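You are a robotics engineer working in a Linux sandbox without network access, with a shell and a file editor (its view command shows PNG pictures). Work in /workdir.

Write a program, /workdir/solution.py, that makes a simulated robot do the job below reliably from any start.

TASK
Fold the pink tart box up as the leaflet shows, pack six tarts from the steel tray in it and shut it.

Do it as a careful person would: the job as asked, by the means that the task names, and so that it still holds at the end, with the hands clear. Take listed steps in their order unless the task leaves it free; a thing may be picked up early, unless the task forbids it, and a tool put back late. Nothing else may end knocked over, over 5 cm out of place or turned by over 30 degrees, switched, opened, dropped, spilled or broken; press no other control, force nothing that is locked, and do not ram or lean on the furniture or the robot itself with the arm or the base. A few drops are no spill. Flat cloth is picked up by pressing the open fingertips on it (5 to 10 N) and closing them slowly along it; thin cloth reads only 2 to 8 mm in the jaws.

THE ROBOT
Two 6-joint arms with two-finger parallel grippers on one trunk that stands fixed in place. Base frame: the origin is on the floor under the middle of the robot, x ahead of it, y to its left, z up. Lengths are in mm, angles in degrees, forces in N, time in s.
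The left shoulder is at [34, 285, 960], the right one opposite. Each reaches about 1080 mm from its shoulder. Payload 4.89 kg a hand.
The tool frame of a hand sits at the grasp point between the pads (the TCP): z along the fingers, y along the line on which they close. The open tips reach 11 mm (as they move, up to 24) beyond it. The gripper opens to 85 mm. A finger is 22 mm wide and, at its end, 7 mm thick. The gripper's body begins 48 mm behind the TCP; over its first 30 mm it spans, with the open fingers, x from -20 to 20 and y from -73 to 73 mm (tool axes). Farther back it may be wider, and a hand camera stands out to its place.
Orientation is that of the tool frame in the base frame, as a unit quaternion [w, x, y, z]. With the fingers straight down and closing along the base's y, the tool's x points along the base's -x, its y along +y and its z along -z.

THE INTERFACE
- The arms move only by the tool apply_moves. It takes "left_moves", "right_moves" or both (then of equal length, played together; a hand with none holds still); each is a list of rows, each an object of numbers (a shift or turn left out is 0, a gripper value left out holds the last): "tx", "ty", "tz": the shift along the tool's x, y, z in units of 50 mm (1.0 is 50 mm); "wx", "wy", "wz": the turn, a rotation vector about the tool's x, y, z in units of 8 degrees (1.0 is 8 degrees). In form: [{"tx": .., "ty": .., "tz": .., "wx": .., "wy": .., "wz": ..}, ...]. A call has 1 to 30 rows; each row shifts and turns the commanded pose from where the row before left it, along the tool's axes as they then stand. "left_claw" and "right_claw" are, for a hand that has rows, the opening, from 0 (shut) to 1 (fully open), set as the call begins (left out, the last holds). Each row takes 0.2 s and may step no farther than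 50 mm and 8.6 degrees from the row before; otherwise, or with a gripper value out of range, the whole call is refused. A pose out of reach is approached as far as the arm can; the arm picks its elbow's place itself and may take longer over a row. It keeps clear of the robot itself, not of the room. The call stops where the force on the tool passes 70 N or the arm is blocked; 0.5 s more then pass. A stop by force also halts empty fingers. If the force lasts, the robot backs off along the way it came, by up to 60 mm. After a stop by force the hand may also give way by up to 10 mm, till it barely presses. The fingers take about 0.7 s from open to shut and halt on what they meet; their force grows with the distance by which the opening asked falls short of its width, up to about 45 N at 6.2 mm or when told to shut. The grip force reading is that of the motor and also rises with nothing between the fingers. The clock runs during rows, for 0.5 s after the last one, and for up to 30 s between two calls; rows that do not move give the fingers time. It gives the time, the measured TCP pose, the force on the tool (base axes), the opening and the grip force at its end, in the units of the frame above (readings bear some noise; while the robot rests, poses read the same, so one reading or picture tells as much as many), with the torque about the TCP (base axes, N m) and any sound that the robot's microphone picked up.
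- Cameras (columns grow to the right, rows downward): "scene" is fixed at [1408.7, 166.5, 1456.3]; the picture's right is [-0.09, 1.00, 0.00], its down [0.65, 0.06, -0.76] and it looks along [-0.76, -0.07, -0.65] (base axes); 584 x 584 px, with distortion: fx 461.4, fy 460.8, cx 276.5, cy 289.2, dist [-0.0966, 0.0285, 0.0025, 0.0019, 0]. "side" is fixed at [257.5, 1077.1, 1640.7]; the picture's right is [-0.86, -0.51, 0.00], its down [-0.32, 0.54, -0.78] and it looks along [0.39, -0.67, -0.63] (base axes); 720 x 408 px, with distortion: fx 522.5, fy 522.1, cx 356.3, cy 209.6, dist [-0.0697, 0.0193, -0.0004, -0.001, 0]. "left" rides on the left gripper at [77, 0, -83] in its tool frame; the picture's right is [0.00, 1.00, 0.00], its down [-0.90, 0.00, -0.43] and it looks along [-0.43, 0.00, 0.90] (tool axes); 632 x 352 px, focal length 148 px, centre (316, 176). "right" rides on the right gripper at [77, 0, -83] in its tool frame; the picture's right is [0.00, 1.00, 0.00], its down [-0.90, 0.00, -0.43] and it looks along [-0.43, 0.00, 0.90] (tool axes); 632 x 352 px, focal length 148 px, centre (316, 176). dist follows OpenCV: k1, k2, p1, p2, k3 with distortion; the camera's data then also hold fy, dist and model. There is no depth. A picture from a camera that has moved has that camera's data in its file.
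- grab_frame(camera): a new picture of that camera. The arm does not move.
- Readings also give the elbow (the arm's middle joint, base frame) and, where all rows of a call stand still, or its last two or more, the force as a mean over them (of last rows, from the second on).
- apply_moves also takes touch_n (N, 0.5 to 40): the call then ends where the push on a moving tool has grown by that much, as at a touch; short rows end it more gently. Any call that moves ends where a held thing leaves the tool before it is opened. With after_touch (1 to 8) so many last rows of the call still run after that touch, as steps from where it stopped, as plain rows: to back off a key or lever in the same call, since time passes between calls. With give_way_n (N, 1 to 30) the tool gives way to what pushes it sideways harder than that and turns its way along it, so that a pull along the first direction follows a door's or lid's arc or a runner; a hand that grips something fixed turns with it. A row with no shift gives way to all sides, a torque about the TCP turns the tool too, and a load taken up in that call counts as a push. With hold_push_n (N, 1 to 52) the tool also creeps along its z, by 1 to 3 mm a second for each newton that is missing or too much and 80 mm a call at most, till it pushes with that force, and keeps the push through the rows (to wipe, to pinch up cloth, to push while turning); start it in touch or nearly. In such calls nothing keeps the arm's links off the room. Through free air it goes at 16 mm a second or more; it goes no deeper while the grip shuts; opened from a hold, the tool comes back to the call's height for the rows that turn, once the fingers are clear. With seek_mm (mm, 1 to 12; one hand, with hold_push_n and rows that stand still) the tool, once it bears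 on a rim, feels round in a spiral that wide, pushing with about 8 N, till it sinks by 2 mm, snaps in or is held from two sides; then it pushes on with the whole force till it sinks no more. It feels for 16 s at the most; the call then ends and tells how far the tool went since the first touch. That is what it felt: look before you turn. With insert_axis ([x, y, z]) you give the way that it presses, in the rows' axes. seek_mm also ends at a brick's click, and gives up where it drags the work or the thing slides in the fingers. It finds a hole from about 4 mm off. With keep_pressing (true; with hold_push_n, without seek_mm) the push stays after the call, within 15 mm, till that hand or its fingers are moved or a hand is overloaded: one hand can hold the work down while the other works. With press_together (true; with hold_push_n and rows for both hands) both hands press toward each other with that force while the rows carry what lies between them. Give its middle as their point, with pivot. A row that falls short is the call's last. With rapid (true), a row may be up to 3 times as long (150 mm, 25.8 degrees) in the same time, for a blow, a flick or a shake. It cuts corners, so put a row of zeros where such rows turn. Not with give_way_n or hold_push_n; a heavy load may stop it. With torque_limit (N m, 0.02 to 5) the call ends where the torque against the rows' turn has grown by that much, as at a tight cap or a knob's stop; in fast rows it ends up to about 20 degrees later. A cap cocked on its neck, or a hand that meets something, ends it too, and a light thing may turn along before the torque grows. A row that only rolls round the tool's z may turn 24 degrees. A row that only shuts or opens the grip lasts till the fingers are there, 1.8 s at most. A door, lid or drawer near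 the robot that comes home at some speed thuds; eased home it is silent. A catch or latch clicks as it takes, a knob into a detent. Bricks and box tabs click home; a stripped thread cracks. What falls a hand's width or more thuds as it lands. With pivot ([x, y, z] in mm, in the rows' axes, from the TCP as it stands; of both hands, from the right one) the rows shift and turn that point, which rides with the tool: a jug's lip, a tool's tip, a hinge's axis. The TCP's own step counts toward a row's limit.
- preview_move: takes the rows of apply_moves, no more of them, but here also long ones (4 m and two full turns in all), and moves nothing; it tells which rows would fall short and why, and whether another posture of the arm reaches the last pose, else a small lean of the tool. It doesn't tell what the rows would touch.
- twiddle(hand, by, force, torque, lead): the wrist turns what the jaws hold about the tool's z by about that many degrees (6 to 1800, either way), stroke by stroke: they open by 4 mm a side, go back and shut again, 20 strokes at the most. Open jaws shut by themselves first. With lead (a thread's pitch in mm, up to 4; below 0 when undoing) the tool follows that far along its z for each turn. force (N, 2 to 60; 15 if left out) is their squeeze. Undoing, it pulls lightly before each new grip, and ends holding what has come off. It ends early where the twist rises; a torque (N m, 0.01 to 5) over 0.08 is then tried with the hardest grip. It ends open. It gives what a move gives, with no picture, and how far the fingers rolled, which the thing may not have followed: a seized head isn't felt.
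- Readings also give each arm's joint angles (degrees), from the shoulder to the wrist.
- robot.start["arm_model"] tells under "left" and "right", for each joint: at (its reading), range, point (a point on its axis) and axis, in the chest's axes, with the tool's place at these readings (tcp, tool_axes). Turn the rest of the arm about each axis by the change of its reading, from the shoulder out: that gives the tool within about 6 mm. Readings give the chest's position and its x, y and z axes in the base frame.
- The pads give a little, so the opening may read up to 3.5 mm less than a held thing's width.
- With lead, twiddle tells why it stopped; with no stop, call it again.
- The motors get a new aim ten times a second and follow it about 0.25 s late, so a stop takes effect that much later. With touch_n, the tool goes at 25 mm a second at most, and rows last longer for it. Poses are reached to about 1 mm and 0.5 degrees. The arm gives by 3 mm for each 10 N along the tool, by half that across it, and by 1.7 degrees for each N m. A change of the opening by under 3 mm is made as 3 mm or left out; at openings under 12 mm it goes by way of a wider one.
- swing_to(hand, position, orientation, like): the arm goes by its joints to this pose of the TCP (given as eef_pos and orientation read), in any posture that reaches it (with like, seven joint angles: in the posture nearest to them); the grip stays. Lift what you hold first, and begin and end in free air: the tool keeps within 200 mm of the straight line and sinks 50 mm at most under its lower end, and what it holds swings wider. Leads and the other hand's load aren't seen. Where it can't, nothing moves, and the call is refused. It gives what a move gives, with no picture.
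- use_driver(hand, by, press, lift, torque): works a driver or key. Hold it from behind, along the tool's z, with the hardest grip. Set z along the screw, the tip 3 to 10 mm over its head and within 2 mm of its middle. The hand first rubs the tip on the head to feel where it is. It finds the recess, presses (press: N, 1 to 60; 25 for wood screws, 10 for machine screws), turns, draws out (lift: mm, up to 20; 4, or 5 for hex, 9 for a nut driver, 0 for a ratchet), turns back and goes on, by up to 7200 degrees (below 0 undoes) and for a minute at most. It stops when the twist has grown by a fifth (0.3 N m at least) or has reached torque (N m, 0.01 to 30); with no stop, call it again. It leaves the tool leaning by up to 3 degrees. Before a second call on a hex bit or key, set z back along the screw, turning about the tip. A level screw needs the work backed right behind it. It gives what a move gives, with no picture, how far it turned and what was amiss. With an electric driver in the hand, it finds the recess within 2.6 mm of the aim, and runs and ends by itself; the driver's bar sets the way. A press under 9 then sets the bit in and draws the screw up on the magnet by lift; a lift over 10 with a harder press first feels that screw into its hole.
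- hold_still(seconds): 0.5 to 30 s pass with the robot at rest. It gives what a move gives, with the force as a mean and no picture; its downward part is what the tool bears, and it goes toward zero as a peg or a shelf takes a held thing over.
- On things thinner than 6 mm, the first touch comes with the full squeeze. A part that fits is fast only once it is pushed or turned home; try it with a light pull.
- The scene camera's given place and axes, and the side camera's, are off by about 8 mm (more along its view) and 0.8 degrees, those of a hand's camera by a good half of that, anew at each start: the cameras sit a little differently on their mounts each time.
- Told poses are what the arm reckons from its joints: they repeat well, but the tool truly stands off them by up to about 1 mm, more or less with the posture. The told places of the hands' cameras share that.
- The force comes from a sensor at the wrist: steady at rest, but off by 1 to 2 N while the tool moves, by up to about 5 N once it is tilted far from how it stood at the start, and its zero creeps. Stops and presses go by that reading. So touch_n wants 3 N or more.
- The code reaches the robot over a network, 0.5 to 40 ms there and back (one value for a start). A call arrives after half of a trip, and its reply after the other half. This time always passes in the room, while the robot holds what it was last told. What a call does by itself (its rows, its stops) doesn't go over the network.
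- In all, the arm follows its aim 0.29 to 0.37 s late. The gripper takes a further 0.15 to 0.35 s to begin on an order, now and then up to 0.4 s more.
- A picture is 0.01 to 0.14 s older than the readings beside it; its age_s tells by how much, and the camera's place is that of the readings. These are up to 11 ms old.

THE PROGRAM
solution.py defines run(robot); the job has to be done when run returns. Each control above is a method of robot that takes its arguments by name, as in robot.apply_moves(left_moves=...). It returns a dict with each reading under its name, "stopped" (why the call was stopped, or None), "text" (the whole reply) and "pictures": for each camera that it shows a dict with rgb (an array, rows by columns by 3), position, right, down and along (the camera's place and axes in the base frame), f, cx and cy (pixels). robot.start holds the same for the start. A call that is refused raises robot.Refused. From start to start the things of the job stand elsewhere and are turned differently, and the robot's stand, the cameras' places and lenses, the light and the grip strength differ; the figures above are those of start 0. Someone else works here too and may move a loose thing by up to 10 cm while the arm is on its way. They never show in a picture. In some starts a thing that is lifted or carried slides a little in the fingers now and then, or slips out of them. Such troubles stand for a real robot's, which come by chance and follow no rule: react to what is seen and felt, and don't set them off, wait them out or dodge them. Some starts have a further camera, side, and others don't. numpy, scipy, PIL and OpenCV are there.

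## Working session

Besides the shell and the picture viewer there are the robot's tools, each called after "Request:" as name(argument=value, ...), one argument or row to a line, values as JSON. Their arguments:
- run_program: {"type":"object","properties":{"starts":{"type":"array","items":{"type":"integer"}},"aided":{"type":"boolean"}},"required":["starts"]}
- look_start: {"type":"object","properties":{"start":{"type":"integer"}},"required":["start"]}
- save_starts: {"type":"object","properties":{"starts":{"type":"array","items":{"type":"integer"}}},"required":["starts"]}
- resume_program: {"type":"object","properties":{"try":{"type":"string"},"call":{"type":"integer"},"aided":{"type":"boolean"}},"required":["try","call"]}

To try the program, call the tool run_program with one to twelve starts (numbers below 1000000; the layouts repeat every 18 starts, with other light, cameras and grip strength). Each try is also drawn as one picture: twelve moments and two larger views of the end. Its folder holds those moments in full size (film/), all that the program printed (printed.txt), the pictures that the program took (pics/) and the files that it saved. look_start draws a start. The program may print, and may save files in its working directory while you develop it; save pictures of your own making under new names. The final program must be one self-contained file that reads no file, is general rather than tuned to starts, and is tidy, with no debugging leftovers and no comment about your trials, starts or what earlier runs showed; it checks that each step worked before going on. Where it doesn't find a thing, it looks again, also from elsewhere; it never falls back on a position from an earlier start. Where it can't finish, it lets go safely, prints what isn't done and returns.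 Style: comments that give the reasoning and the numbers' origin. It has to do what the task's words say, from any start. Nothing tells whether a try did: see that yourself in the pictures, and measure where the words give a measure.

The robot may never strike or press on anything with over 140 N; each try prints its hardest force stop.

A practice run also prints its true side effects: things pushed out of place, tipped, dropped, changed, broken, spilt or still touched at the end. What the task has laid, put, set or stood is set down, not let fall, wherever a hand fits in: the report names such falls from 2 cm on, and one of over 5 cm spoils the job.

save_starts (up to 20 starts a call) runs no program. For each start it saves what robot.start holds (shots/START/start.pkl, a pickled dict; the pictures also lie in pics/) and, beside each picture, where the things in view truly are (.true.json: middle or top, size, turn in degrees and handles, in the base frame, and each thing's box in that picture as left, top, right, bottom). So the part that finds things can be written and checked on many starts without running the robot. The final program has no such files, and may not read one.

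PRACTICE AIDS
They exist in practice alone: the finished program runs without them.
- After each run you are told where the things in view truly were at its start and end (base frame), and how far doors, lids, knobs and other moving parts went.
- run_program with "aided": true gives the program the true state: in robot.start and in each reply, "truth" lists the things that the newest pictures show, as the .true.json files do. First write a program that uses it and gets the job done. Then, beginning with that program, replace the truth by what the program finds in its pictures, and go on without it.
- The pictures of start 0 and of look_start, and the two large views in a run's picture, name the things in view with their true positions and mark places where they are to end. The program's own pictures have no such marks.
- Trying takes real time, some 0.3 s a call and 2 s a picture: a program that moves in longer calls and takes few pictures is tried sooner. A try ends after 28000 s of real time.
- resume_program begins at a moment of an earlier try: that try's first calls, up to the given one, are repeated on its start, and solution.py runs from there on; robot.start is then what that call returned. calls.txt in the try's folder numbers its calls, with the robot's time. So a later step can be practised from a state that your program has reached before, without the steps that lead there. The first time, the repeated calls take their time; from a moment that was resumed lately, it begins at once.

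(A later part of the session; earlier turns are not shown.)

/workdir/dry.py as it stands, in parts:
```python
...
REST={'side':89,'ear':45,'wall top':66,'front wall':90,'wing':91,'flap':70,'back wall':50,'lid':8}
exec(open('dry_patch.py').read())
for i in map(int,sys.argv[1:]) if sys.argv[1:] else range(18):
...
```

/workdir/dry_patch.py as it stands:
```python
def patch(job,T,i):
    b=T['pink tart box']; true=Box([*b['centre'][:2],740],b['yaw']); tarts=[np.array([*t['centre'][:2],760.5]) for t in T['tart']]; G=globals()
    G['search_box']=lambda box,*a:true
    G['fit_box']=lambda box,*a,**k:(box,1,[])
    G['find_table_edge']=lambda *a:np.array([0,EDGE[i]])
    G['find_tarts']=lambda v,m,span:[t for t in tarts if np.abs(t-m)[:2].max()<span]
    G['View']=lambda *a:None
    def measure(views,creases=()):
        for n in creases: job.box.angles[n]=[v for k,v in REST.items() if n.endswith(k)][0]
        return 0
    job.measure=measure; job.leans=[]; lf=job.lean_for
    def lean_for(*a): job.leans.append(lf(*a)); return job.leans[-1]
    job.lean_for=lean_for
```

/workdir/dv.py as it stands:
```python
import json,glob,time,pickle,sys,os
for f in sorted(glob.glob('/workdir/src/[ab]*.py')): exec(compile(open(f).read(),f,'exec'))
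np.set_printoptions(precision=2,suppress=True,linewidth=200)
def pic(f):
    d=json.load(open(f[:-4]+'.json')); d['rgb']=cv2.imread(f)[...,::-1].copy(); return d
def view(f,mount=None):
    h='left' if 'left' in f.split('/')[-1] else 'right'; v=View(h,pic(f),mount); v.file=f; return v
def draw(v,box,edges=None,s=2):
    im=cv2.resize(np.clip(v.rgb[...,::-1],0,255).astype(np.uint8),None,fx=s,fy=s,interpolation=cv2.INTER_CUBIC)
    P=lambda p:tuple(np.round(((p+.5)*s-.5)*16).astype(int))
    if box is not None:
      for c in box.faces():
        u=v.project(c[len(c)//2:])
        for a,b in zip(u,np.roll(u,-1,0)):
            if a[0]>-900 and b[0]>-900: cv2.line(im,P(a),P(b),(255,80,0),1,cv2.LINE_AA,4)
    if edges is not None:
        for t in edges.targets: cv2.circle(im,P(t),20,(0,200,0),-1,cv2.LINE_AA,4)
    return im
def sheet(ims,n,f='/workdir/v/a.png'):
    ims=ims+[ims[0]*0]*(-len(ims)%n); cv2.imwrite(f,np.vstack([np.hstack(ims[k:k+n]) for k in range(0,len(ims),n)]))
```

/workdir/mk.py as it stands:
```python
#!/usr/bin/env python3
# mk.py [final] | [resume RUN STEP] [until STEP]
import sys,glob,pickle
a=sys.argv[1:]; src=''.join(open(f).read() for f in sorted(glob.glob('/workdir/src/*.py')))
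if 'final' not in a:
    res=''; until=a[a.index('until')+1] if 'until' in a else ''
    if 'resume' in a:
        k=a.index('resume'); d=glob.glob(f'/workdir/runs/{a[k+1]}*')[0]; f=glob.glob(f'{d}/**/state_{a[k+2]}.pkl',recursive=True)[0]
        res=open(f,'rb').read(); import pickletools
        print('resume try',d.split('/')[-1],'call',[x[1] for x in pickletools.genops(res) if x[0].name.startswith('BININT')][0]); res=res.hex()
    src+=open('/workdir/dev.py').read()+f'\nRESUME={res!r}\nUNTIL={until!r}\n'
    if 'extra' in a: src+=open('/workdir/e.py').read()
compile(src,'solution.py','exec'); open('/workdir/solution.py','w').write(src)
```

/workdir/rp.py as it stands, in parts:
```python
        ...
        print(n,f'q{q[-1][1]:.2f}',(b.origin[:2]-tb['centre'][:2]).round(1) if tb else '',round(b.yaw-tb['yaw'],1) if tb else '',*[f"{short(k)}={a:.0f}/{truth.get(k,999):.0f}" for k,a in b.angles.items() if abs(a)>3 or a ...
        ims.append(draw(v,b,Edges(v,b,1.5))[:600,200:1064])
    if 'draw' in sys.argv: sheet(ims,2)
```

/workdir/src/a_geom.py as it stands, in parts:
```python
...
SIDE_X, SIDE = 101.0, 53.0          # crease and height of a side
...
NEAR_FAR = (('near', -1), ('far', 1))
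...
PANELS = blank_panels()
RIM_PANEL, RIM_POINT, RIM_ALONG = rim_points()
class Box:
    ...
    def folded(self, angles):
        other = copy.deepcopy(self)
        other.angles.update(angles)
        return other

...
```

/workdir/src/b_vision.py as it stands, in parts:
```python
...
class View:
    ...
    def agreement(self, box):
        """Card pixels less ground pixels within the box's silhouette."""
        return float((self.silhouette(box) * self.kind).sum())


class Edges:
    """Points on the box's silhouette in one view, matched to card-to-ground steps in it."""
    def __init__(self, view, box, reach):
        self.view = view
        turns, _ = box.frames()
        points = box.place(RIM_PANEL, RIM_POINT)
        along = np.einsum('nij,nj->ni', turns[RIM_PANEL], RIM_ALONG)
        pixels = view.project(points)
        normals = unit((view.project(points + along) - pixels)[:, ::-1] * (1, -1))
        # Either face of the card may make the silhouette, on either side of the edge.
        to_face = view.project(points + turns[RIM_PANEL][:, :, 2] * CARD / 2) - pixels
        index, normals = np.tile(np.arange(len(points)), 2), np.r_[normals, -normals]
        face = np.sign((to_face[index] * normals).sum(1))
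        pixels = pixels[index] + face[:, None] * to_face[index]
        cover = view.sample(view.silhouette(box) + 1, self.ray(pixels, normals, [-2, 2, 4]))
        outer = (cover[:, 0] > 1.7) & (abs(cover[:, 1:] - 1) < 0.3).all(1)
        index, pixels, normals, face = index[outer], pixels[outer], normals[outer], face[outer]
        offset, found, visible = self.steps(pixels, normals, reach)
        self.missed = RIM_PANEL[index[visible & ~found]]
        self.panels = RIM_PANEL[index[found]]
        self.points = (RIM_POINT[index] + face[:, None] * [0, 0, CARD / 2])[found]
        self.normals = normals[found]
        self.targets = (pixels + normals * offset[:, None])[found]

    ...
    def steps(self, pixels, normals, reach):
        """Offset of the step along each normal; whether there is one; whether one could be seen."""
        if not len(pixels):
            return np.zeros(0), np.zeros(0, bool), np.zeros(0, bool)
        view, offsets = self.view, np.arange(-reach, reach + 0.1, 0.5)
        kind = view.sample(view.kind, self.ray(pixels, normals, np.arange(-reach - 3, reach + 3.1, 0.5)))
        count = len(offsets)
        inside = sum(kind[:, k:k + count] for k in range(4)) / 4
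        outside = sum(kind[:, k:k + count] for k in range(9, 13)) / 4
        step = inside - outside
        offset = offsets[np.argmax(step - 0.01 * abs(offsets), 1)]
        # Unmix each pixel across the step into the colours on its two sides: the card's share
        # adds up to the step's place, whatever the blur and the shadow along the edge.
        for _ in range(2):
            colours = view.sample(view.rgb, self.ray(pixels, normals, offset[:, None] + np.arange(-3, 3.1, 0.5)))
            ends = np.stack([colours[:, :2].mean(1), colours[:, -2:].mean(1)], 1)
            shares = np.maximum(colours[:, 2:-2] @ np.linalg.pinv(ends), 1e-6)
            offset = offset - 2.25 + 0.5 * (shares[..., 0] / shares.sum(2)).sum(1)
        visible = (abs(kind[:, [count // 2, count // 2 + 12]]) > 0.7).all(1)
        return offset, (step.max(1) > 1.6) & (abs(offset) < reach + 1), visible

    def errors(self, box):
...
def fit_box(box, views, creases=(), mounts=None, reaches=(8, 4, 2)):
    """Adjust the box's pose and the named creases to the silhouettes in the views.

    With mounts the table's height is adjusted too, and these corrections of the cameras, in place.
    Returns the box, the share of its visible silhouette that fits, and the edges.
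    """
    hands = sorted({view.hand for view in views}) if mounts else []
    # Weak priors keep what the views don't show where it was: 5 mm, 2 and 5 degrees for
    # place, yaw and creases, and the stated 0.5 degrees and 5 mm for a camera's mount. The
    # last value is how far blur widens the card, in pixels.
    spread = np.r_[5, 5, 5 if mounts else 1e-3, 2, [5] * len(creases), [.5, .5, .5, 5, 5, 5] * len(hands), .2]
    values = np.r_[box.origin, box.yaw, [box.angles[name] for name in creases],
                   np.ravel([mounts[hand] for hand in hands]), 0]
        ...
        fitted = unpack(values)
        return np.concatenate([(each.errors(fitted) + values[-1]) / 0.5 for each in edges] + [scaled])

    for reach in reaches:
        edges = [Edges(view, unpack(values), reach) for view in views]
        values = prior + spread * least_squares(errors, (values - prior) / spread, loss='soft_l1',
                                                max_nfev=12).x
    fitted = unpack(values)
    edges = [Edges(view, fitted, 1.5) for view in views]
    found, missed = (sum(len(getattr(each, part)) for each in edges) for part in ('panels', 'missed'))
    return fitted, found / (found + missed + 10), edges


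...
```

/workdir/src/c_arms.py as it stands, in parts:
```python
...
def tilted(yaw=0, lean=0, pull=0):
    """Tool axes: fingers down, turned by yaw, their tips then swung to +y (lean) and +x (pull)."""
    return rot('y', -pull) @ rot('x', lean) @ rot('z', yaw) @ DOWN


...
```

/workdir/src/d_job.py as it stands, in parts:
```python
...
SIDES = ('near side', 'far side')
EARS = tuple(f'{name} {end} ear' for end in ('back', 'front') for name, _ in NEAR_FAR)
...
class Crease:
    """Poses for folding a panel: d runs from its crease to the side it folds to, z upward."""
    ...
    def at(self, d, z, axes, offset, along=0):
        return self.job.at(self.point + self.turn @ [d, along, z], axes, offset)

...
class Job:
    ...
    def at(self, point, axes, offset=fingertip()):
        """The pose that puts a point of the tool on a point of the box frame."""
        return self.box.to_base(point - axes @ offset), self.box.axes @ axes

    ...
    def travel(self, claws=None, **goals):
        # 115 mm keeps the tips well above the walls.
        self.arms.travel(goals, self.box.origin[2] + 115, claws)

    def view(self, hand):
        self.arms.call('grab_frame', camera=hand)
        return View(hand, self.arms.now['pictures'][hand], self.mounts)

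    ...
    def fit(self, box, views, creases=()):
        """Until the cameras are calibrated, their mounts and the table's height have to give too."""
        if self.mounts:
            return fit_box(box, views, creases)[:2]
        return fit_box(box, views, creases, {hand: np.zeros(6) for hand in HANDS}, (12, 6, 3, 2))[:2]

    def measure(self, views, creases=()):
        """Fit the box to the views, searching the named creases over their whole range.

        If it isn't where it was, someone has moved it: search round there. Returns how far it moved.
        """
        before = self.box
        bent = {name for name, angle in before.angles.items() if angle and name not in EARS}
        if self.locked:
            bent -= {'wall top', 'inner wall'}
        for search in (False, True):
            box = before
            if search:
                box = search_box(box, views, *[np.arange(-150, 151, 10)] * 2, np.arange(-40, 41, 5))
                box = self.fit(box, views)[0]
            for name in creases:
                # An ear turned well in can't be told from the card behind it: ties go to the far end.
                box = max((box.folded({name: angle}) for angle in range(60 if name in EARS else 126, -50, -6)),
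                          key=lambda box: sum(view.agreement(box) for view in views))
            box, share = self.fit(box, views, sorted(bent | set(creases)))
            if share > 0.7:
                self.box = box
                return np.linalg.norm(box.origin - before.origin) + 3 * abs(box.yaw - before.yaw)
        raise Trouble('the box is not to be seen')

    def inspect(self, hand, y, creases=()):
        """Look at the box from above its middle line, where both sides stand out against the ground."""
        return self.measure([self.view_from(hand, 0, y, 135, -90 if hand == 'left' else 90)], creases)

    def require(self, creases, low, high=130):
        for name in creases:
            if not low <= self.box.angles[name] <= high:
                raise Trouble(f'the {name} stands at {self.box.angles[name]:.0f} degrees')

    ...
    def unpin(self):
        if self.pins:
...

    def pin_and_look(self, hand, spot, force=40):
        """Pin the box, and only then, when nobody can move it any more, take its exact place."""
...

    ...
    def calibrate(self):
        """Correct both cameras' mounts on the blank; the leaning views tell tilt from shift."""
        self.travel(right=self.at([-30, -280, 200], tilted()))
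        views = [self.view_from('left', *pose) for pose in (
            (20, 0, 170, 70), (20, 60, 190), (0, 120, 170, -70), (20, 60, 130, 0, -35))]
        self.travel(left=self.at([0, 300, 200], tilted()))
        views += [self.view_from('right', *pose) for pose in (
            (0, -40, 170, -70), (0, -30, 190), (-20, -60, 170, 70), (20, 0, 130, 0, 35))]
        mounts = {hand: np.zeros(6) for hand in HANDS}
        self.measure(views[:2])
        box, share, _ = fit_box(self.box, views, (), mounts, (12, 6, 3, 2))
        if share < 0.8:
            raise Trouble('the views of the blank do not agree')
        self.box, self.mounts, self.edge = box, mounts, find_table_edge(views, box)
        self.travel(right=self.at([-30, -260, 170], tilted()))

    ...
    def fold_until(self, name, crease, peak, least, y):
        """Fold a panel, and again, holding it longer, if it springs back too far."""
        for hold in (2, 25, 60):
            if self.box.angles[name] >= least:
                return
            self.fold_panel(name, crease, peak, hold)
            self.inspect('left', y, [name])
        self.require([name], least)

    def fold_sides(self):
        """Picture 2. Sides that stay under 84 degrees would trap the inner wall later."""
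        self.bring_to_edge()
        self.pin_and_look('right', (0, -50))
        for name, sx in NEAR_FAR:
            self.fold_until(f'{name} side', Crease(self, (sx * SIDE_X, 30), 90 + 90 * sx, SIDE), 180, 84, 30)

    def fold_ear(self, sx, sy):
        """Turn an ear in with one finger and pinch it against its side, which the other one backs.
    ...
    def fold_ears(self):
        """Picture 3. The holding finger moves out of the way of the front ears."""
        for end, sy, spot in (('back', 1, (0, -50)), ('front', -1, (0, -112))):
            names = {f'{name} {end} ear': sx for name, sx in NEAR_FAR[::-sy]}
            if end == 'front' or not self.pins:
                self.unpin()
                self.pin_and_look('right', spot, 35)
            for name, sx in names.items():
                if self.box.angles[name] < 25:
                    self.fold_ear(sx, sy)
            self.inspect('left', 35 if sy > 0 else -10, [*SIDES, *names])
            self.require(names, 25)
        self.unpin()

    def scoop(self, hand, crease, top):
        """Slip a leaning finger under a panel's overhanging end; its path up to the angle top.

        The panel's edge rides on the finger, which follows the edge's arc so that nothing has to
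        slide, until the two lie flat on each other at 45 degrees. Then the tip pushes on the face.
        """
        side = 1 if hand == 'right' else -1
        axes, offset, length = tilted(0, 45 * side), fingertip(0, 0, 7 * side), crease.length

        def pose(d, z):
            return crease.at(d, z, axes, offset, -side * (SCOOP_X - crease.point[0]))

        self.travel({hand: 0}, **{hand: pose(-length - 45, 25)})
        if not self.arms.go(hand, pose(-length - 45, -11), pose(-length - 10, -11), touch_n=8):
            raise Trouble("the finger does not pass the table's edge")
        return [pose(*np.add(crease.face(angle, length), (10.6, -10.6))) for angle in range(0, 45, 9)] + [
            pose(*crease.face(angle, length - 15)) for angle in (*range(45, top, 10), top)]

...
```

View /workdir/v/a.png

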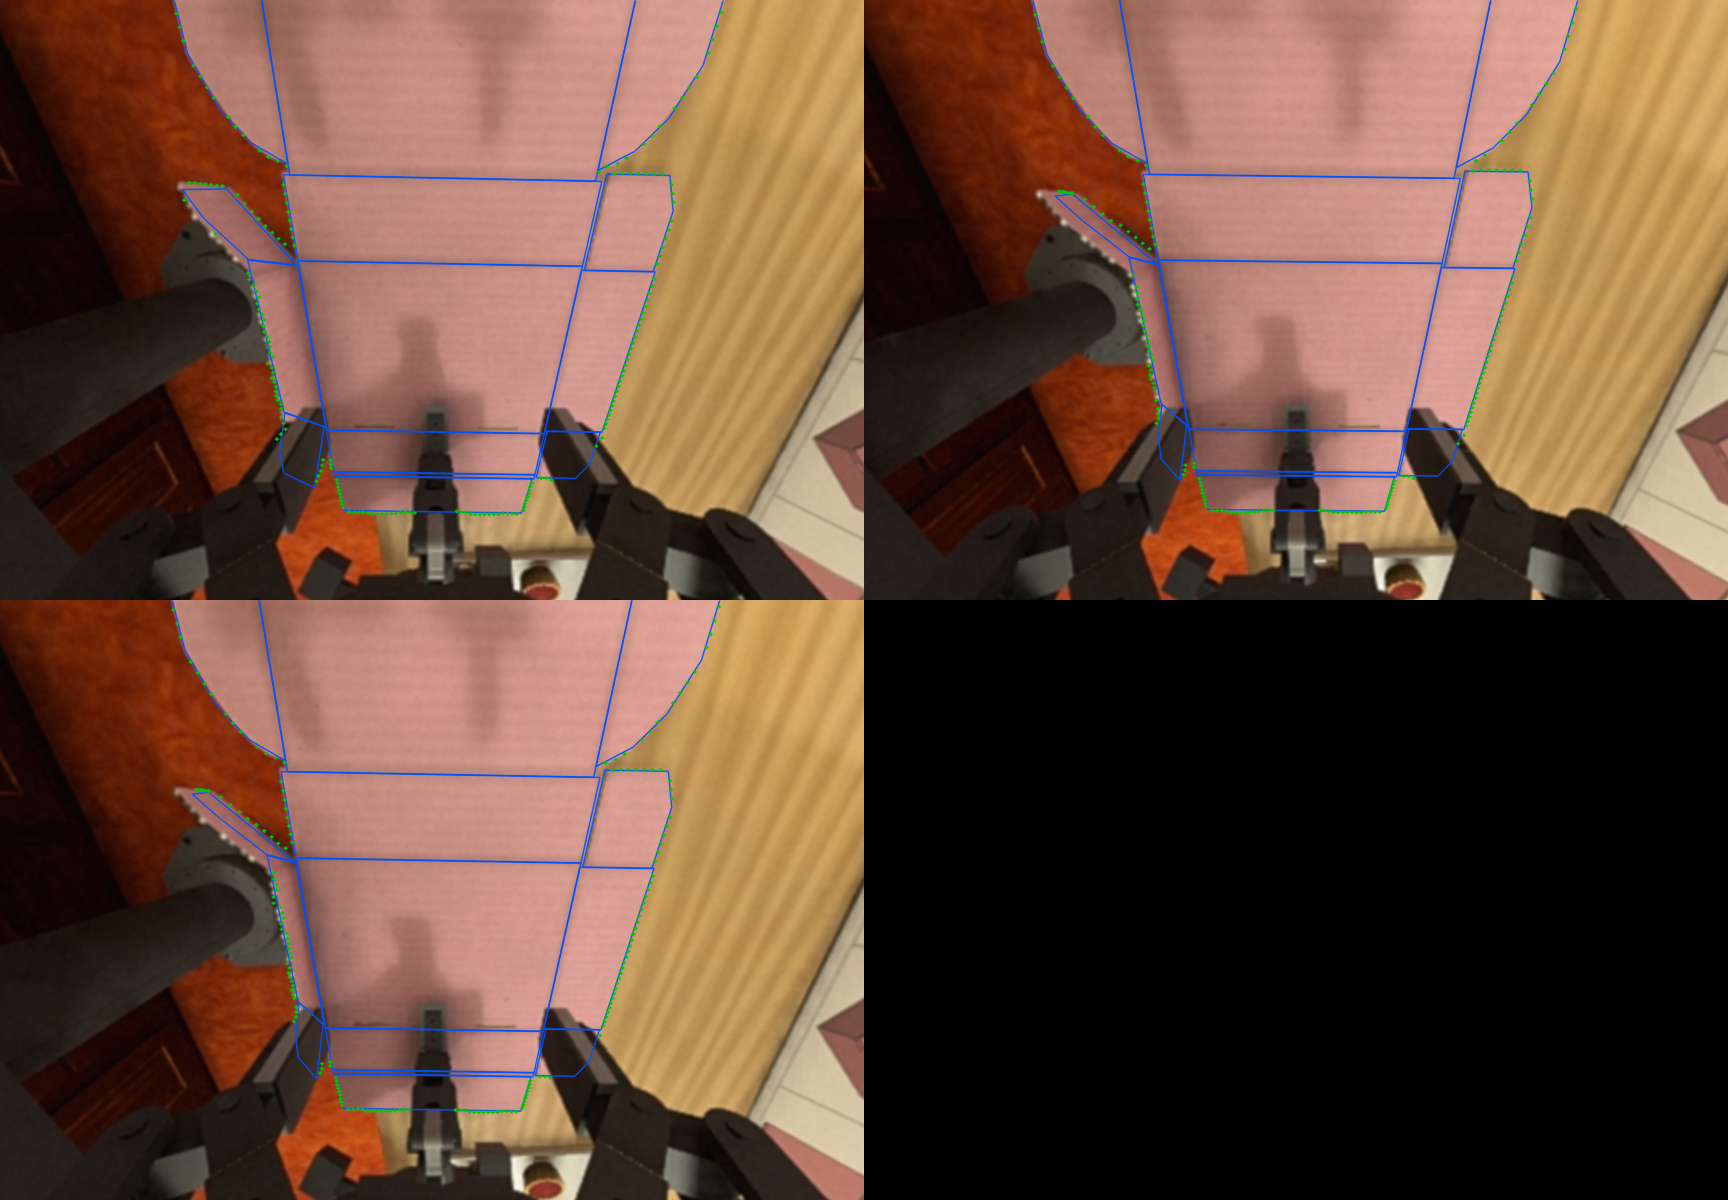

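```bash
cd /workdir; python3 - <<'E'
p='src/d_job.py'; s=open(p).read()
s=s.replace("""            for name in creases:
                # An ear turned well in can't be told from the card behind it: ties go to the far end.
                box = max((box.folded({name: angle}) for angle in range(60 if name in EARS else 126, -50, -6)),
                          key=lambda box: sum(view.agreement(box) for view in views))
""","""            for name in 2 * list(creases):
                # A panel turned well in can't be told from the card behind it: ties go to that end.
                angles = range(60, -61, -6) if name in EARS else range(126, -1, -6)
                box = max((box.folded({name: angle}) for angle in angles),
                          key=lambda box: sum(view.agreement(box) for view in views))
""")
s=s.replace("self.inspect('left', y, [name])\n","self.inspect('left', y, [name] + [ear for ear in EARS if PANELS[ear][0] == name])\n")
open(p,'w').write(s)
E
python3 rp.py 043 48 60 73 nbe nfe; python3 mk.py resume 043 fold_sides
```

```text
48 q0.90 [-1.  -1.3] 0.3 ns=87/85 nfe=-15/-37 nbe=-38/-39
60 q0.83 [-1.  -1.2] -0.2 ns=99/97 nfe=-60/-45 nbe=-44/-45
73 q0.85 [-0.9 -0.7] -0.2 ns=101/98 nfe=-60/-46 nbe=-45/-46
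resume try 043_start5 call 32
```

Request:
resume_program(
  try="043_start5",
  call=32,
  aided=true,
)

```text
start 5: the program ran to its end; ended at 191 s after 61 calls; force stops 0; side effects: tart box front is still touched; picture: runs/044_start5/film.png
truly, at the start (base frame, mm): pink tart box middle [710.0, 94.0, 741.0], turned -4.0 degrees; tart middle [726.0, -172.0, 754.0], turned -43.0 degrees; pink tart box inside top [710.0, 96.0, 742.0], turned -4.0 degrees; tart middle [807.0, -250.0, 754.0], turned 26.0 degrees; tart middle [649.0, -254.0, 754.0], turned -66.0 degrees; tart middle [804.0, -170.0, 754.0], turned 3.0 degrees; tart middle [647.0, -174.0, 754.0], turned -89.0 degrees; tart middle [728.0, -252.0, 754.0], turned -20.0 degrees; pink tart box left back ear middle [590.0, 204.0, 741.0], turned to 0.0 degrees (shut 90.0, open 0.0); pink tart box left side middle [583.0, 103.0, 741.0], turned to 0.0 degrees (shut 90.0, open 0.0); pink tart box back wall middle [717.0, 196.0, 741.0], turned to -0.0 degrees (shut 90.0, open 0.0); pink tart box left lid wing middle [607.0, 305.0, 741.0], turned to 0.0 degrees (shut 90.0, open 0.0); pink tart box lid middle [724.0, 293.0, 741.0], turned to 0.0 degrees (shut 90.0, open 0.0); pink tart box left front ear middle [576.0, 1.0, 741.0], turned to -0.0 degrees (shut 90.0, open 0.0); pink tart box front wall middle [703.0, -8.0, 741.0], turned to -0.0 degrees (shut 90.0, open 0.0); pink tart box lid flap middle [730.0, 386.0, 741.0], turned to 0.0 degrees (shut 90.0, open 0.0)
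truly, at the end (base frame, mm): pink tart box middle [606.0, 128.0, 741.0], turned -1.0 degrees; tart middle [726.0, -172.0, 754.0], turned -43.0 degrees; pink tart box inside top [606.0, 129.0, 743.0], turned -1.0 degrees; tart middle [807.0, -250.0, 754.0], turned 26.0 degrees; tart middle [649.0, -254.0, 754.0], turned -66.0 degrees; tart middle [804.0, -170.0, 754.0], turned 3.0 degrees; tart middle [647.0, -174.0, 754.0], turned -89.0 degrees; tart middle [728.0, -252.0, 754.0], turned -20.0 degrees; pink tart box wall top middle [603.0, -3.0, 741.0], turned to 0.8 degrees (shut 90.0, open 0.0); pink tart box front wall middle [603.0, 26.0, 741.0], turned to -0.0 degrees (shut 90.0, open 0.0); pink tart box inner wall middle [602.0, -32.0, 742.0], turned to -0.0 degrees (shut 90.0, open 0.0); pink tart box left front ear middle [530.0, 56.0, 769.0], turned to 89.4 degrees (shut 90.0, open 0.0); pink tart box right front ear middle [678.0, 53.0, 770.0], turned to 89.4 degrees (shut 90.0, open 0.0); pink tart box left side middle [503.0, 130.0, 768.0], turned to 86.0 degrees (shut 90.0, open 0.0); pink tart box right side middle [709.0, 125.0, 768.0], turned to 85.6 degrees (shut 90.0, open 0.0); pink tart box left back ear middle [533.0, 202.0, 769.0], turned to 91.0 degrees (shut 90.0, open 0.0)
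truly, parts that move: pink tart box left back ear turns from 90 (shut) to 0 (open) degrees: 0 at the start, -79.8 to 167.1 on the way, 91 at the end; pink tart box left side turns from 90 (shut) to 0 (open) degrees: 0 at the start, -1.6 to 163.7 on the way, 86 at the end; pink tart box back wall turns from 90 (shut) to 0 (open) degrees: -0 at the start, -0 to -0 on the way, -0 at the end; pink tart box left lid wing turns from 90 (shut) to 0 (open) degrees: 0 at the start, 0 to 0.1 on the way, 0.1 at the end; pink tart box lid turns from 90 (shut) to 0 (open) degrees: 0 at the start, 0 to 0 on the way, 0 at the end; pink tart box left front ear turns from 90 (shut) to 0 (open) degrees: -0 at the start, -78.2 to 166.5 on the way, 89.4 at the end; pink tart box front wall turns from 90 (shut) to 0 (open) degrees: -0 at the start, -0.1 to -0 on the way, -0 at the end; pink tart box lid flap turns from 90 (shut) to 0 (open) degrees: 0 at the start, 0 to 0 on the way, 0 at the end
== fold_sides #32 t=62.6 [602.3 126.4 739.4] -0.7
  see#37 75.0 q0.91 0.1s err[-1.2 -1.5 -0.6] 0.3
!! #45 93.1 fold_panel:782 l[-91  30  39]F[-1  0  0]w29 STOP nfe=-37 ns=115 nbe=-39 |  stopped in row 4 (left hand): the held thing left the tool; 
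  see#48 99.4 q0.91 0.2s err[-1.2 -1.2 -0.6] 0.2 ns=87/85 nfe=-13/-37 nbe=-38/-39?
!! #56 117.4 fold_panel:782 l[95 28 40]F[ 1 -0 -0]w30 STOP ffe=-37 fs=115 fbe=-38 |  stopped in row 4 (left hand): the held thing left the tool; 
  see#59 123.8 q0.88 0.2s err[-1.5 -1.6 -0.6] -0.3 fs=87/84 ffe=-62/-37 fbe=-38/-38?
== fold_ears #59 t=123.8 [604.5 126.4 739.4] -1.3
  see#73 152.6 q0.87 0.3s err[-1.4 -1.  -0.6] -0.3 ns=87/86 nbe=71/91 fs=88/85 fbe=71/90?
  see#79 162.2 q0.75 0.1s err[-0.4 -2.4 -0.6] -0.2
  see#93 190.6 q0.82 0.3s err[-1.3 -1.7 -0.6] 0.0 ns=88/86 nfe=2/89 fs=88/86 ffe=-28/89
TROUBLE the near front ear stands at 2 degrees ['fold_ears:827', 'require:606']
end 0 {'fw': 0, 'wt': 1, 'iw': 0, 'nfe': 89, 'ffe': 89, 'ns': 86, 'fs': 86, 'bw': 0, 'nbe': 91, 'fbe': 90, 'nw': 0}
```

```bash
cd /workdir; sed -n '/fold_ears/,$p' runs/044_start5/detail.txt | cut -c1-120 | head -40; python3 rp.py 044 59 73 79 93 draw
```

```text
== fold_ears #59 t=123.8 [604.5 126.4 739.4] -1.3
#60 127.2 travel:558 l[152  88  71]F[-1 -1  0]w0 
#61 129.1 fold_ear:810 l[108 117  15]F[ 0 -0  0]w0 fs=90 fbe=14
#62 132.2 fold_ear:811 l[84 47 15]F[ 0  1 -0]w44 fs=87 fbe=134
#63 133.3 fold_ear:812 l[91 44 16]F[ 0 -1  0]w26 fs=89 fbe=150
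#64 135.2 fold_ear:813 l[97 44 15]F[ 1 -0 -1]w13 fs=91 fbe=166
#65 136.7 fold_ear:814 l[97 44 99]F[ 0 -0 -0]w13 fs=85 fbe=90
#66 139.8 travel:558 l[-153   87   72]F[-0 -1  0]w0 
#67 141.6 fold_ear:810 l[-107  117   16]F[-0 -0 -0]w0 ns=90 nbe=12
#68 144.7 fold_ear:811 l[-83  46  16]F[-0  1 -0]w44 ns=86 nbe=136
#69 146.4 fold_ear:812 l[-90  44  16]F[0 0 0]w26 nbe=152
#70 148.4 fold_ear:813 l[-96  44  16]F[ 0 -1  0]w13 ns=88 nbe=167
#71 149.9 fold_ear:814 l[-96  44 100]F[-0 -0 -0]w12 ns=86 nbe=91
#72 152.6 travel:558 l[ -1  35 111]F[-0 -0 -0]w85 
  see#73 152.6 q0.87 0.3s err[-1.4 -1.  -0.6] -0.3 ns=87/86 nbe=71/91 fs=88/85 fbe=71/90?
#74 154.3 unpin:621 r[ -2 -45  48]F[-0 -0  1]w0 
#75 156.2 travel:558 r[   0 -106   67]F[-0 -0  1]w0 
#76 159.0 pin:614 r[   1 -107   12]F[-0 -0  2]w0 
#77 160.5 pin:617 r[   1 -107    6]F[-7 -1 32]w0 
#78 162.2 travel:558 l[ -0 -33 112]F[-0  0 -0]w85 
  see#79 162.2 q0.75 0.1s err[-0.4 -2.4 -0.6] -0.2
#80 165.5 travel:558 l[-151  -87   70]F[ 0 -0  0]w0 
#81 167.4 fold_ear:810 l[-108 -117   16]F[-0 -0 -0]w0 nfe=12 ns=89
#82 170.5 fold_ear:811 l[-84 -46  17]F[ 0 -1 -0]w44 nfe=133 ns=87
#83 171.5 fold_ear:812 l[-92 -44  16]F[ 1 -0  0]w26 nfe=150
#84 173.5 fold_ear:813 l[-97 -45  16]F[ 1 -0 -0]w12 nfe=166
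#85 175.0 fold_ear:814 l[-98 -45 100]F[-0 -0 -0]w12 nfe=90
#86 178.0 travel:558 l[152 -88  70]F[-0  0 -0]w0 
#87 179.9 fold_ear:810 l[ 109 -117   16]F[ 1  1 -1]w0 ffe=12 fs=90
#88 183.0 fold_ear:811 l[ 85 -46  16]F[ 0 -1 -0]w44 ffe=133 fs=86
#89 184.1 fold_ear:812 l[ 92 -44  15]F[-0 -0 -1]w26 ffe=149 fs=88
#90 186.0 fold_ear:813 l[ 98 -45  16]F[-1 -1 -0]w12 ffe=166
#91 187.5 fold_ear:814 l[ 98 -44 100]F[ 0 -0 -1]w12 ffe=90 fs=86
#92 190.6 travel:558 l[ -1 -10 111]F[-0 -0 -0]w85 
  see#93 190.6 q0.82 0.3s err[-1.3 -1.7 -0.6] 0.0 ns=88/86 nfe=2/89 fs=88/86 ffe=-28/89
TROUBLE the near front ear stands at 2 degrees ['fold_ears:827', 'require:606']
end 0 {'fw': 0, 'wt': 1, 'iw': 0, 'nfe': 89, 'ffe': 89, 'ns': 86, 'fs': 86, 'bw': 0, 'nbe': 91, 'fbe': 90, 'nw': 0}
59 q0.88 [-1.5 -1.6] -0.3 ns=87/85 nfe=-13/-37 nbe=-38/-39 fs=87/84 ffe=-62/-37 fbe=-38/-38
73 q0.87 [-1.4 -1. ] -0.3 ns=87/86 nfe=-13/-37 nbe=71/91 fs=88/85 ffe=-62/-37 fbe=71/90
79 q0.75 [-0.4 -2.4] -0.2 ns=87/85 nfe=-13/-37 nbe=71/91 fs=88/85 ffe=-62/-37 fbe=71/90
93 q0.82 [-1.3 -1.7] 0.0 ns=88/86 nfe=2/89 nbe=71/91 fs=88/86 ffe=-28/89 fbe=71/90
```

View /workdir/v/a.png

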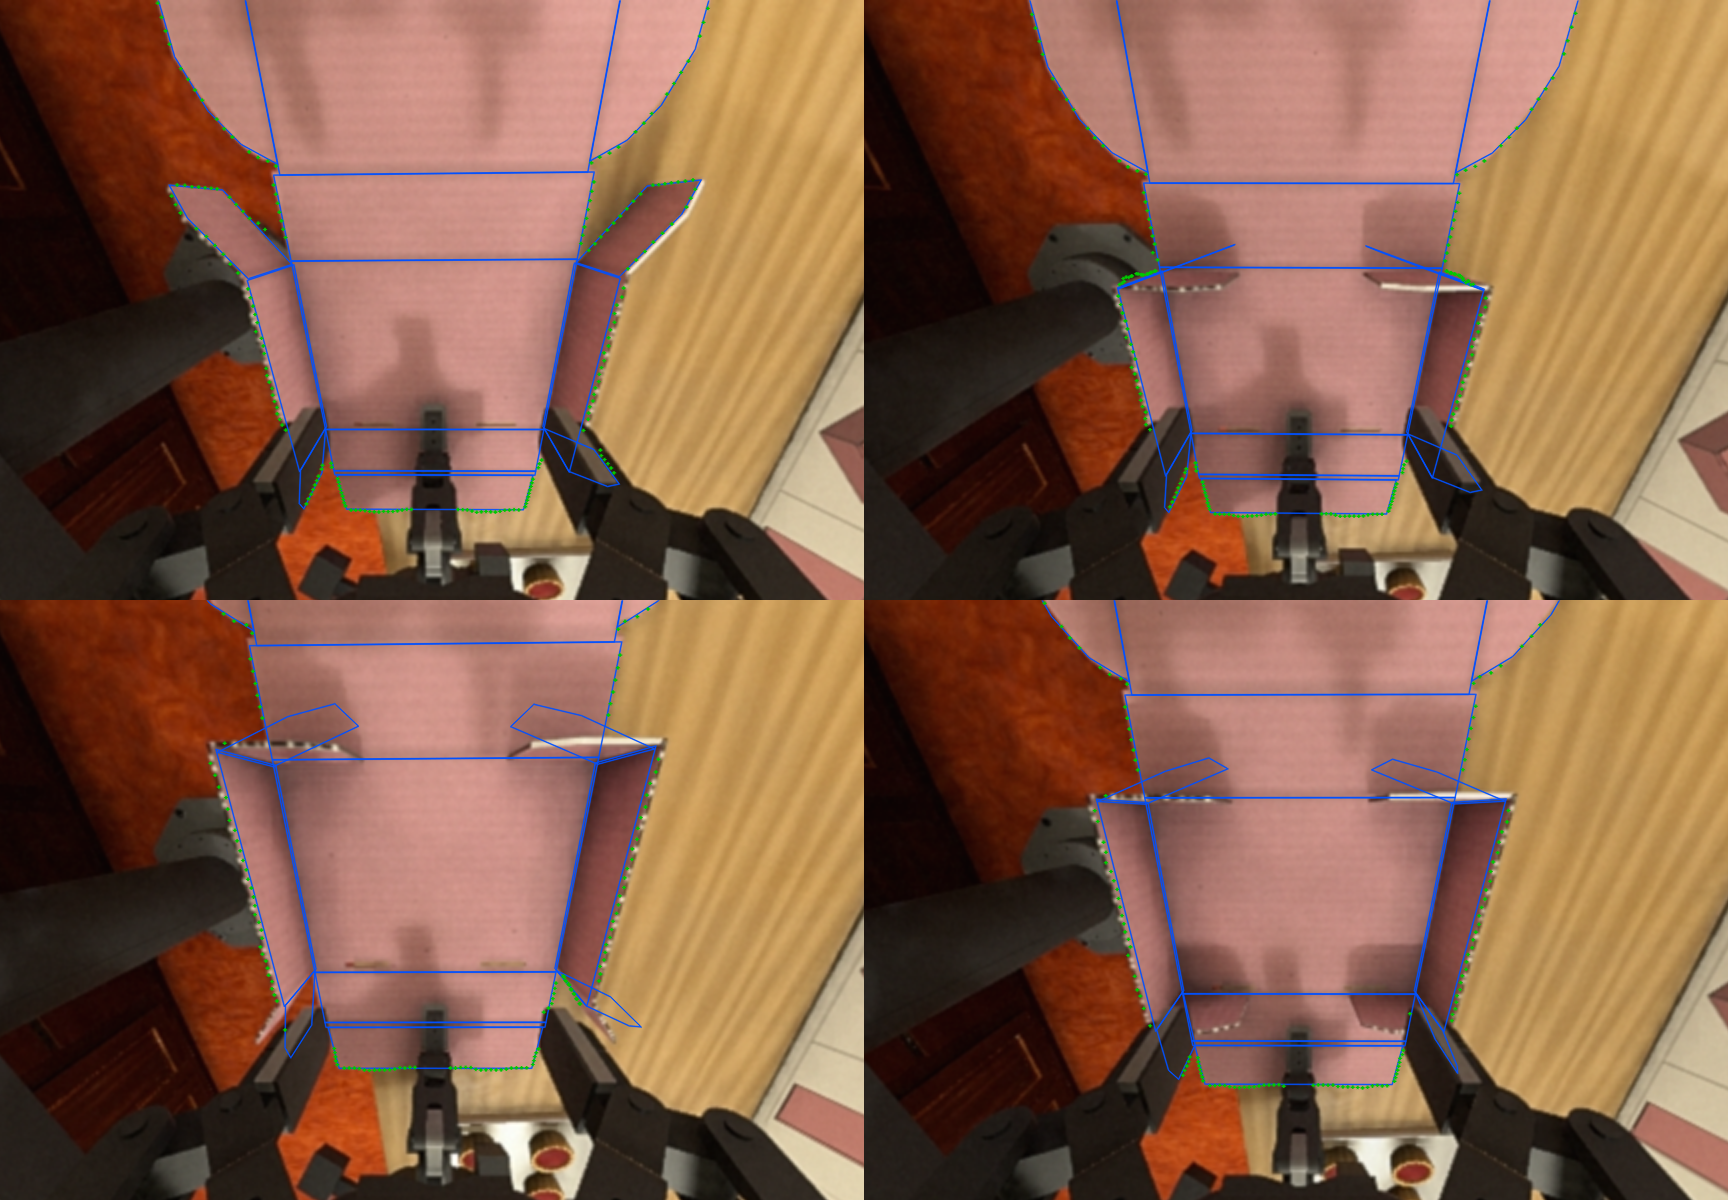

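```bash
cd /workdir; python3 - <<'E'
p='src/d_job.py'; s=open(p).read()
s=s.replace("""            self.inspect('left', y, [name] + [ear for ear in EARS if PANELS[ear][0] == name])
""","""            self.inspect('left', y, [name] + [ear for ear in EARS[:2] if PANELS[ear][0] == name])
""")
s=s.replace("for hold in (2, 25, 60):","for hold in (6 if peak == 180 else 2, 25, 60):")
s=s.replace("""Crease(self, (sx * SIDE_X, 30), 90 + 90 * sx, SIDE), 180, 84, 30)
""","""Crease(self, (sx * SIDE_X, 30), 90 + 90 * sx, SIDE), 180, 85, 30)
            # The floor bends both ears back alike; the fingers hide the front one from this view.
            self.box.angles[f'{name} front ear'] = self.box.angles[f'{name} back ear']
""")
i=s.index("        for end, sy, spot in (('back'"); j=s.index("    def scoop")
s=s[:i]+"""        for end, sy, spot in (('back', 1, (0, -50)), ('front', -1, (0, -112))):
            names = {f'{name} {end} ear': sx for name, sx in NEAR_FAR[::-sy]}
            if end == 'front' or not self.pins:
                self.unpin()
                self.pin_and_look('right', spot, 35)
            for name, sx in names.items():
                if self.box.angles[name] < 25:
                    self.fold_ear(sx, sy)
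            if end == 'front':
                self.unpin()
                self.travel(left=self.at([0, 130, 130], tilted(0, -45)))
            self.inspect('left' if end == 'back' else 'right', 35 * sy, [*SIDES, *names])
            self.require(names, 25)
            self.box.angles.update(dict.fromkeys(names, 90))

"""+s[j:]
open(p,'w').write(s)
E
python3 mk.py resume 044 fold_ears
```

```text
resume try 044_start5 call 59
```

Request:
resume_program(
  try="044_start5",
  call=59,
  aided=true,
)

```text
start 5: the program ran to its end; ended at 198 s after 36 calls; force stops 0; side effects: none; picture: runs/045_start5/film.png
truly, at the start (base frame, mm): pink tart box middle [710.0, 94.0, 741.0], turned -4.0 degrees; tart middle [726.0, -172.0, 754.0], turned -43.0 degrees; pink tart box inside top [710.0, 96.0, 742.0], turned -4.0 degrees; tart middle [807.0, -250.0, 754.0], turned 26.0 degrees; tart middle [649.0, -254.0, 754.0], turned -66.0 degrees; tart middle [804.0, -170.0, 754.0], turned 3.0 degrees; tart middle [647.0, -174.0, 754.0], turned -89.0 degrees; tart middle [728.0, -252.0, 754.0], turned -20.0 degrees; pink tart box left back ear middle [590.0, 204.0, 741.0], turned to 0.0 degrees (shut 90.0, open 0.0); pink tart box left side middle [583.0, 103.0, 741.0], turned to 0.0 degrees (shut 90.0, open 0.0); pink tart box back wall middle [717.0, 196.0, 741.0], turned to -0.0 degrees (shut 90.0, open 0.0); pink tart box left lid wing middle [607.0, 305.0, 741.0], turned to 0.0 degrees (shut 90.0, open 0.0); pink tart box lid middle [724.0, 293.0, 741.0], turned to 0.0 degrees (shut 90.0, open 0.0); pink tart box left front ear middle [576.0, 1.0, 741.0], turned to -0.0 degrees (shut 90.0, open 0.0); pink tart box front wall middle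 [703.0, -8.0, 741.0], turned to -0.0 degrees (shut 90.0, open 0.0); pink tart box lid flap middle [730.0, 386.0, 741.0], turned to 0.0 degrees (shut 90.0, open 0.0)
truly, at the end (base frame, mm): pink tart box middle [606.0, 128.0, 741.0], turned -1.0 degrees; tart middle [726.0, -172.0, 754.0], turned -43.0 degrees; pink tart box inside top [606.0, 129.0, 743.0], turned -1.0 degrees; tart middle [807.0, -250.0, 754.0], turned 26.0 degrees; tart middle [649.0, -254.0, 754.0], turned -66.0 degrees; tart middle [804.0, -170.0, 754.0], turned 3.0 degrees; tart middle [647.0, -174.0, 754.0], turned -89.0 degrees; tart middle [728.0, -252.0, 754.0], turned -20.0 degrees; pink tart box left front ear middle [530.0, 56.0, 769.0], turned to 87.9 degrees (shut 90.0, open 0.0); pink tart box right front ear middle [678.0, 53.0, 770.0], turned to 89.0 degrees (shut 90.0, open 0.0); pink tart box front wall middle [603.0, 26.0, 741.0], turned to 0.0 degrees (shut 90.0, open 0.0); pink tart box left side middle [503.0, 130.0, 768.0], turned to 86.0 degrees (shut 90.0, open 0.0); pink tart box back wall middle [608.0, 230.0, 741.0], turned to -0.1 degrees (shut 90.0, open 0.0); pink tart box right side middle [709.0, 125.0, 768.0], turned to 85.6 degrees (shut 90.0, open 0.0); pink tart box lid middle [610.0, 327.0, 741.0], turned to 0.1 degrees (shut 90.0, open 0.0); pink tart box left back ear middle [533.0, 202.0, 769.0], turned to 90.0 degrees (shut 90.0, open 0.0)
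truly, parts that move: pink tart box left back ear turns from 90 (shut) to 0 (open) degrees: 0 at the start, -79.8 to 167.2 on the way, 90 at the end; pink tart box left side turns from 90 (shut) to 0 (open) degrees: 0 at the start, -1.6 to 163.7 on the way, 86 at the end; pink tart box back wall turns from 90 (shut) to 0 (open) degrees: -0 at the start, -0.1 to -0 on the way, -0.1 at the end; pink tart box left lid wing turns from 90 (shut) to 0 (open) degrees: 0 at the start, 0 to 0.1 on the way, 0.1 at the end; pink tart box lid turns from 90 (shut) to 0 (open) degrees: 0 at the start, 0 to 0.1 on the way, 0.1 at the end; pink tart box left front ear turns from 90 (shut) to 0 (open) degrees: -0 at the start, -78.2 to 165.8 on the way, 87.9 at the end; pink tart box front wall turns from 90 (shut) to 0 (open) degrees: -0 at the start, -0.1 to -0 on the way, 0 at the end; pink tart box lid flap turns from 90 (shut) to 0 (open) degrees: 0 at the start, 0 to 0 on the way, 0 at the end
== fold_ears #59 t=123.8 [604.5 126.4 739.4] -1.3
  see#73 152.6 q0.83 0.2s err[-1.1 -1.3 -0.6] -0.2 ns=87/86 nbe=71/90 fs=88/85 fbe=70/90?
  see#79 162.2 q0.75 0.0s err[-0.4 -2.  -0.6] -0.3
  see#95 198.1 q0.65 0.7s err[ 0.2 -2.  -0.6] -0.2 ns=87/86 nfe=70/88 fs=89/86 ffe=67/89
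TROUBLE the box is not to be seen ['fold_ears:831', 'inspect:601', 'measure:1068', 'measure:597']
end 0 {'fw': 0, 'wt': 1, 'fbe': 90, 'iw': 0, 'fs': 86, 'ns': 86, 'nfe': 88, 'ffe': 89, 'bw': 0, 'nbe': 90, 'nw': 0, 'lid': 0}
```

```bash
cd /workdir; python3 - <<'E'
s=open('rp.py').read()
s=s.replace("ims.append(draw(v,b,Edges(v,b,1.5))[:600,200:1064])","ims.append(draw(v,b,Edges(v,b,1.5),3)[:800,400:1500] if 'big' in sys.argv else draw(v,b,Edges(v,b,1.5))[:600,200:1064])").replace("sheet(ims,2)","sheet(ims,min(2,len(ims)))")
open('rp.py','w').write(s)
E
python3 rp.py 045 95 draw big
```

```text
FAIL 95 q0.65 [ 0.2 -2. ] -0.2 ns=87/86 nfe=70/88 nbe=90/90 fs=89/86 ffe=67/89 fbe=90/90
```

View /workdir/v/a.png

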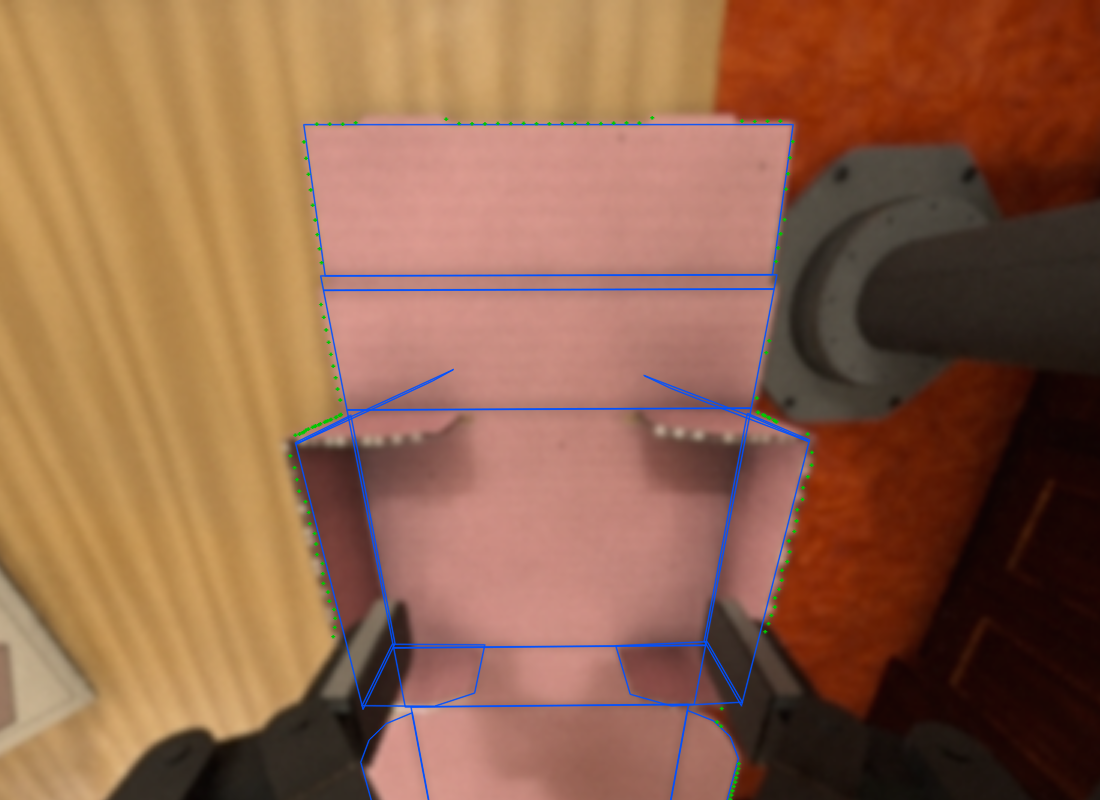

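```bash
cd /workdir; python3 - <<'E'
p='src/b_vision.py'; s=open(p).read()
s=s.replace("""        offset, found, visible = self.steps(pixels, normals, reach)
        self.missed = RIM_PANEL[index[visible & ~found]]
""","""        offset, found, self.sides = self.steps(pixels, normals, reach)
""")
s=s.replace('''"""Offset of the step along each normal; whether there is one; whether one could be seen."""''','''"""Offset of the step along each normal; whether there is one; what lies 3 pixels in and out."""''')
s=s.replace("return np.zeros(0), np.zeros(0, bool), np.zeros(0, bool)","return np.zeros(0), np.zeros(0, bool), np.zeros((0, 2))")
s=s.replace("""        visible = (abs(kind[:, [count // 2, count // 2 + 12]]) > 0.7).all(1)
        return offset, (step.max(1) > 1.6) & (abs(offset) < reach + 1), visible
""","""        return offset, (step.max(1) > 1.5) & (abs(offset) < reach + 1), kind[:, [count // 2, count // 2 + 12]]
""")
s=s.replace("""    edges = [Edges(view, fitted, 1.5) for view in views]
    found, missed = (sum(len(getattr(each, part)) for each in edges) for part in ('panels', 'missed'))
    return fitted, found / (found + missed + 10), edges
""","""    sides = np.concatenate([Edges(view, fitted, 1).sides for view in views])
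    return fitted, (sides * (1, -1) > 0.7).all(1).sum() / ((abs(sides) > 0.7).all(1).sum() + 10)
""")
s=s.replace("Returns the box, the share of its visible silhouette that fits, and the edges.","Returns the box and the share of its visible silhouette that fits.")
open(p,'w').write(s)
p='src/d_job.py'; s=open(p).read()
s=s.replace("creases)[:2]","creases)").replace("(12, 6, 3, 2))[:2]","(12, 6, 3, 2))").replace("box, share, _ = fit_box","box, share = fit_box")
open(p,'w').write(s)
p='dry_patch.py'; s=open(p).read(); s=s.replace("(box,1,[])","(box,1)"); open(p,'w').write(s)
E
python3 rp.py 045; python3 rp.py 044 37 48 59; python3 mk.py resume 044 fold_ears
```

```text
73 q0.82 [-1.1 -1.4] -0.3 ns=87/86 nfe=-13/-37 nbe=71/90 fs=88/85 ffe=-62/-37 fbe=70/90
79 q0.76 [-0.4 -2.1] -0.3 ns=88/85 nfe=-13/-37 nbe=90/90 fs=88/85 ffe=-62/-37 fbe=90/90
FAIL 95 q0.64 [ 0.2 -2.1] -0.2 ns=87/86 nfe=70/88 nbe=90/90 fs=89/86 ffe=67/89 fbe=90/90
37 q0.91 [-1.2 -1.5] 0.3
48 q0.92 [-1.2 -1.2] 0.2 ns=87/85 nfe=-13/-37 nbe=-38/-39
59 q0.90 [-1.5 -1.6] -0.2 ns=87/85 nfe=-13/-37 nbe=-38/-39 fs=87/84 ffe=-63/-37 fbe=-38/-38
resume try 044_start5 call 59
```

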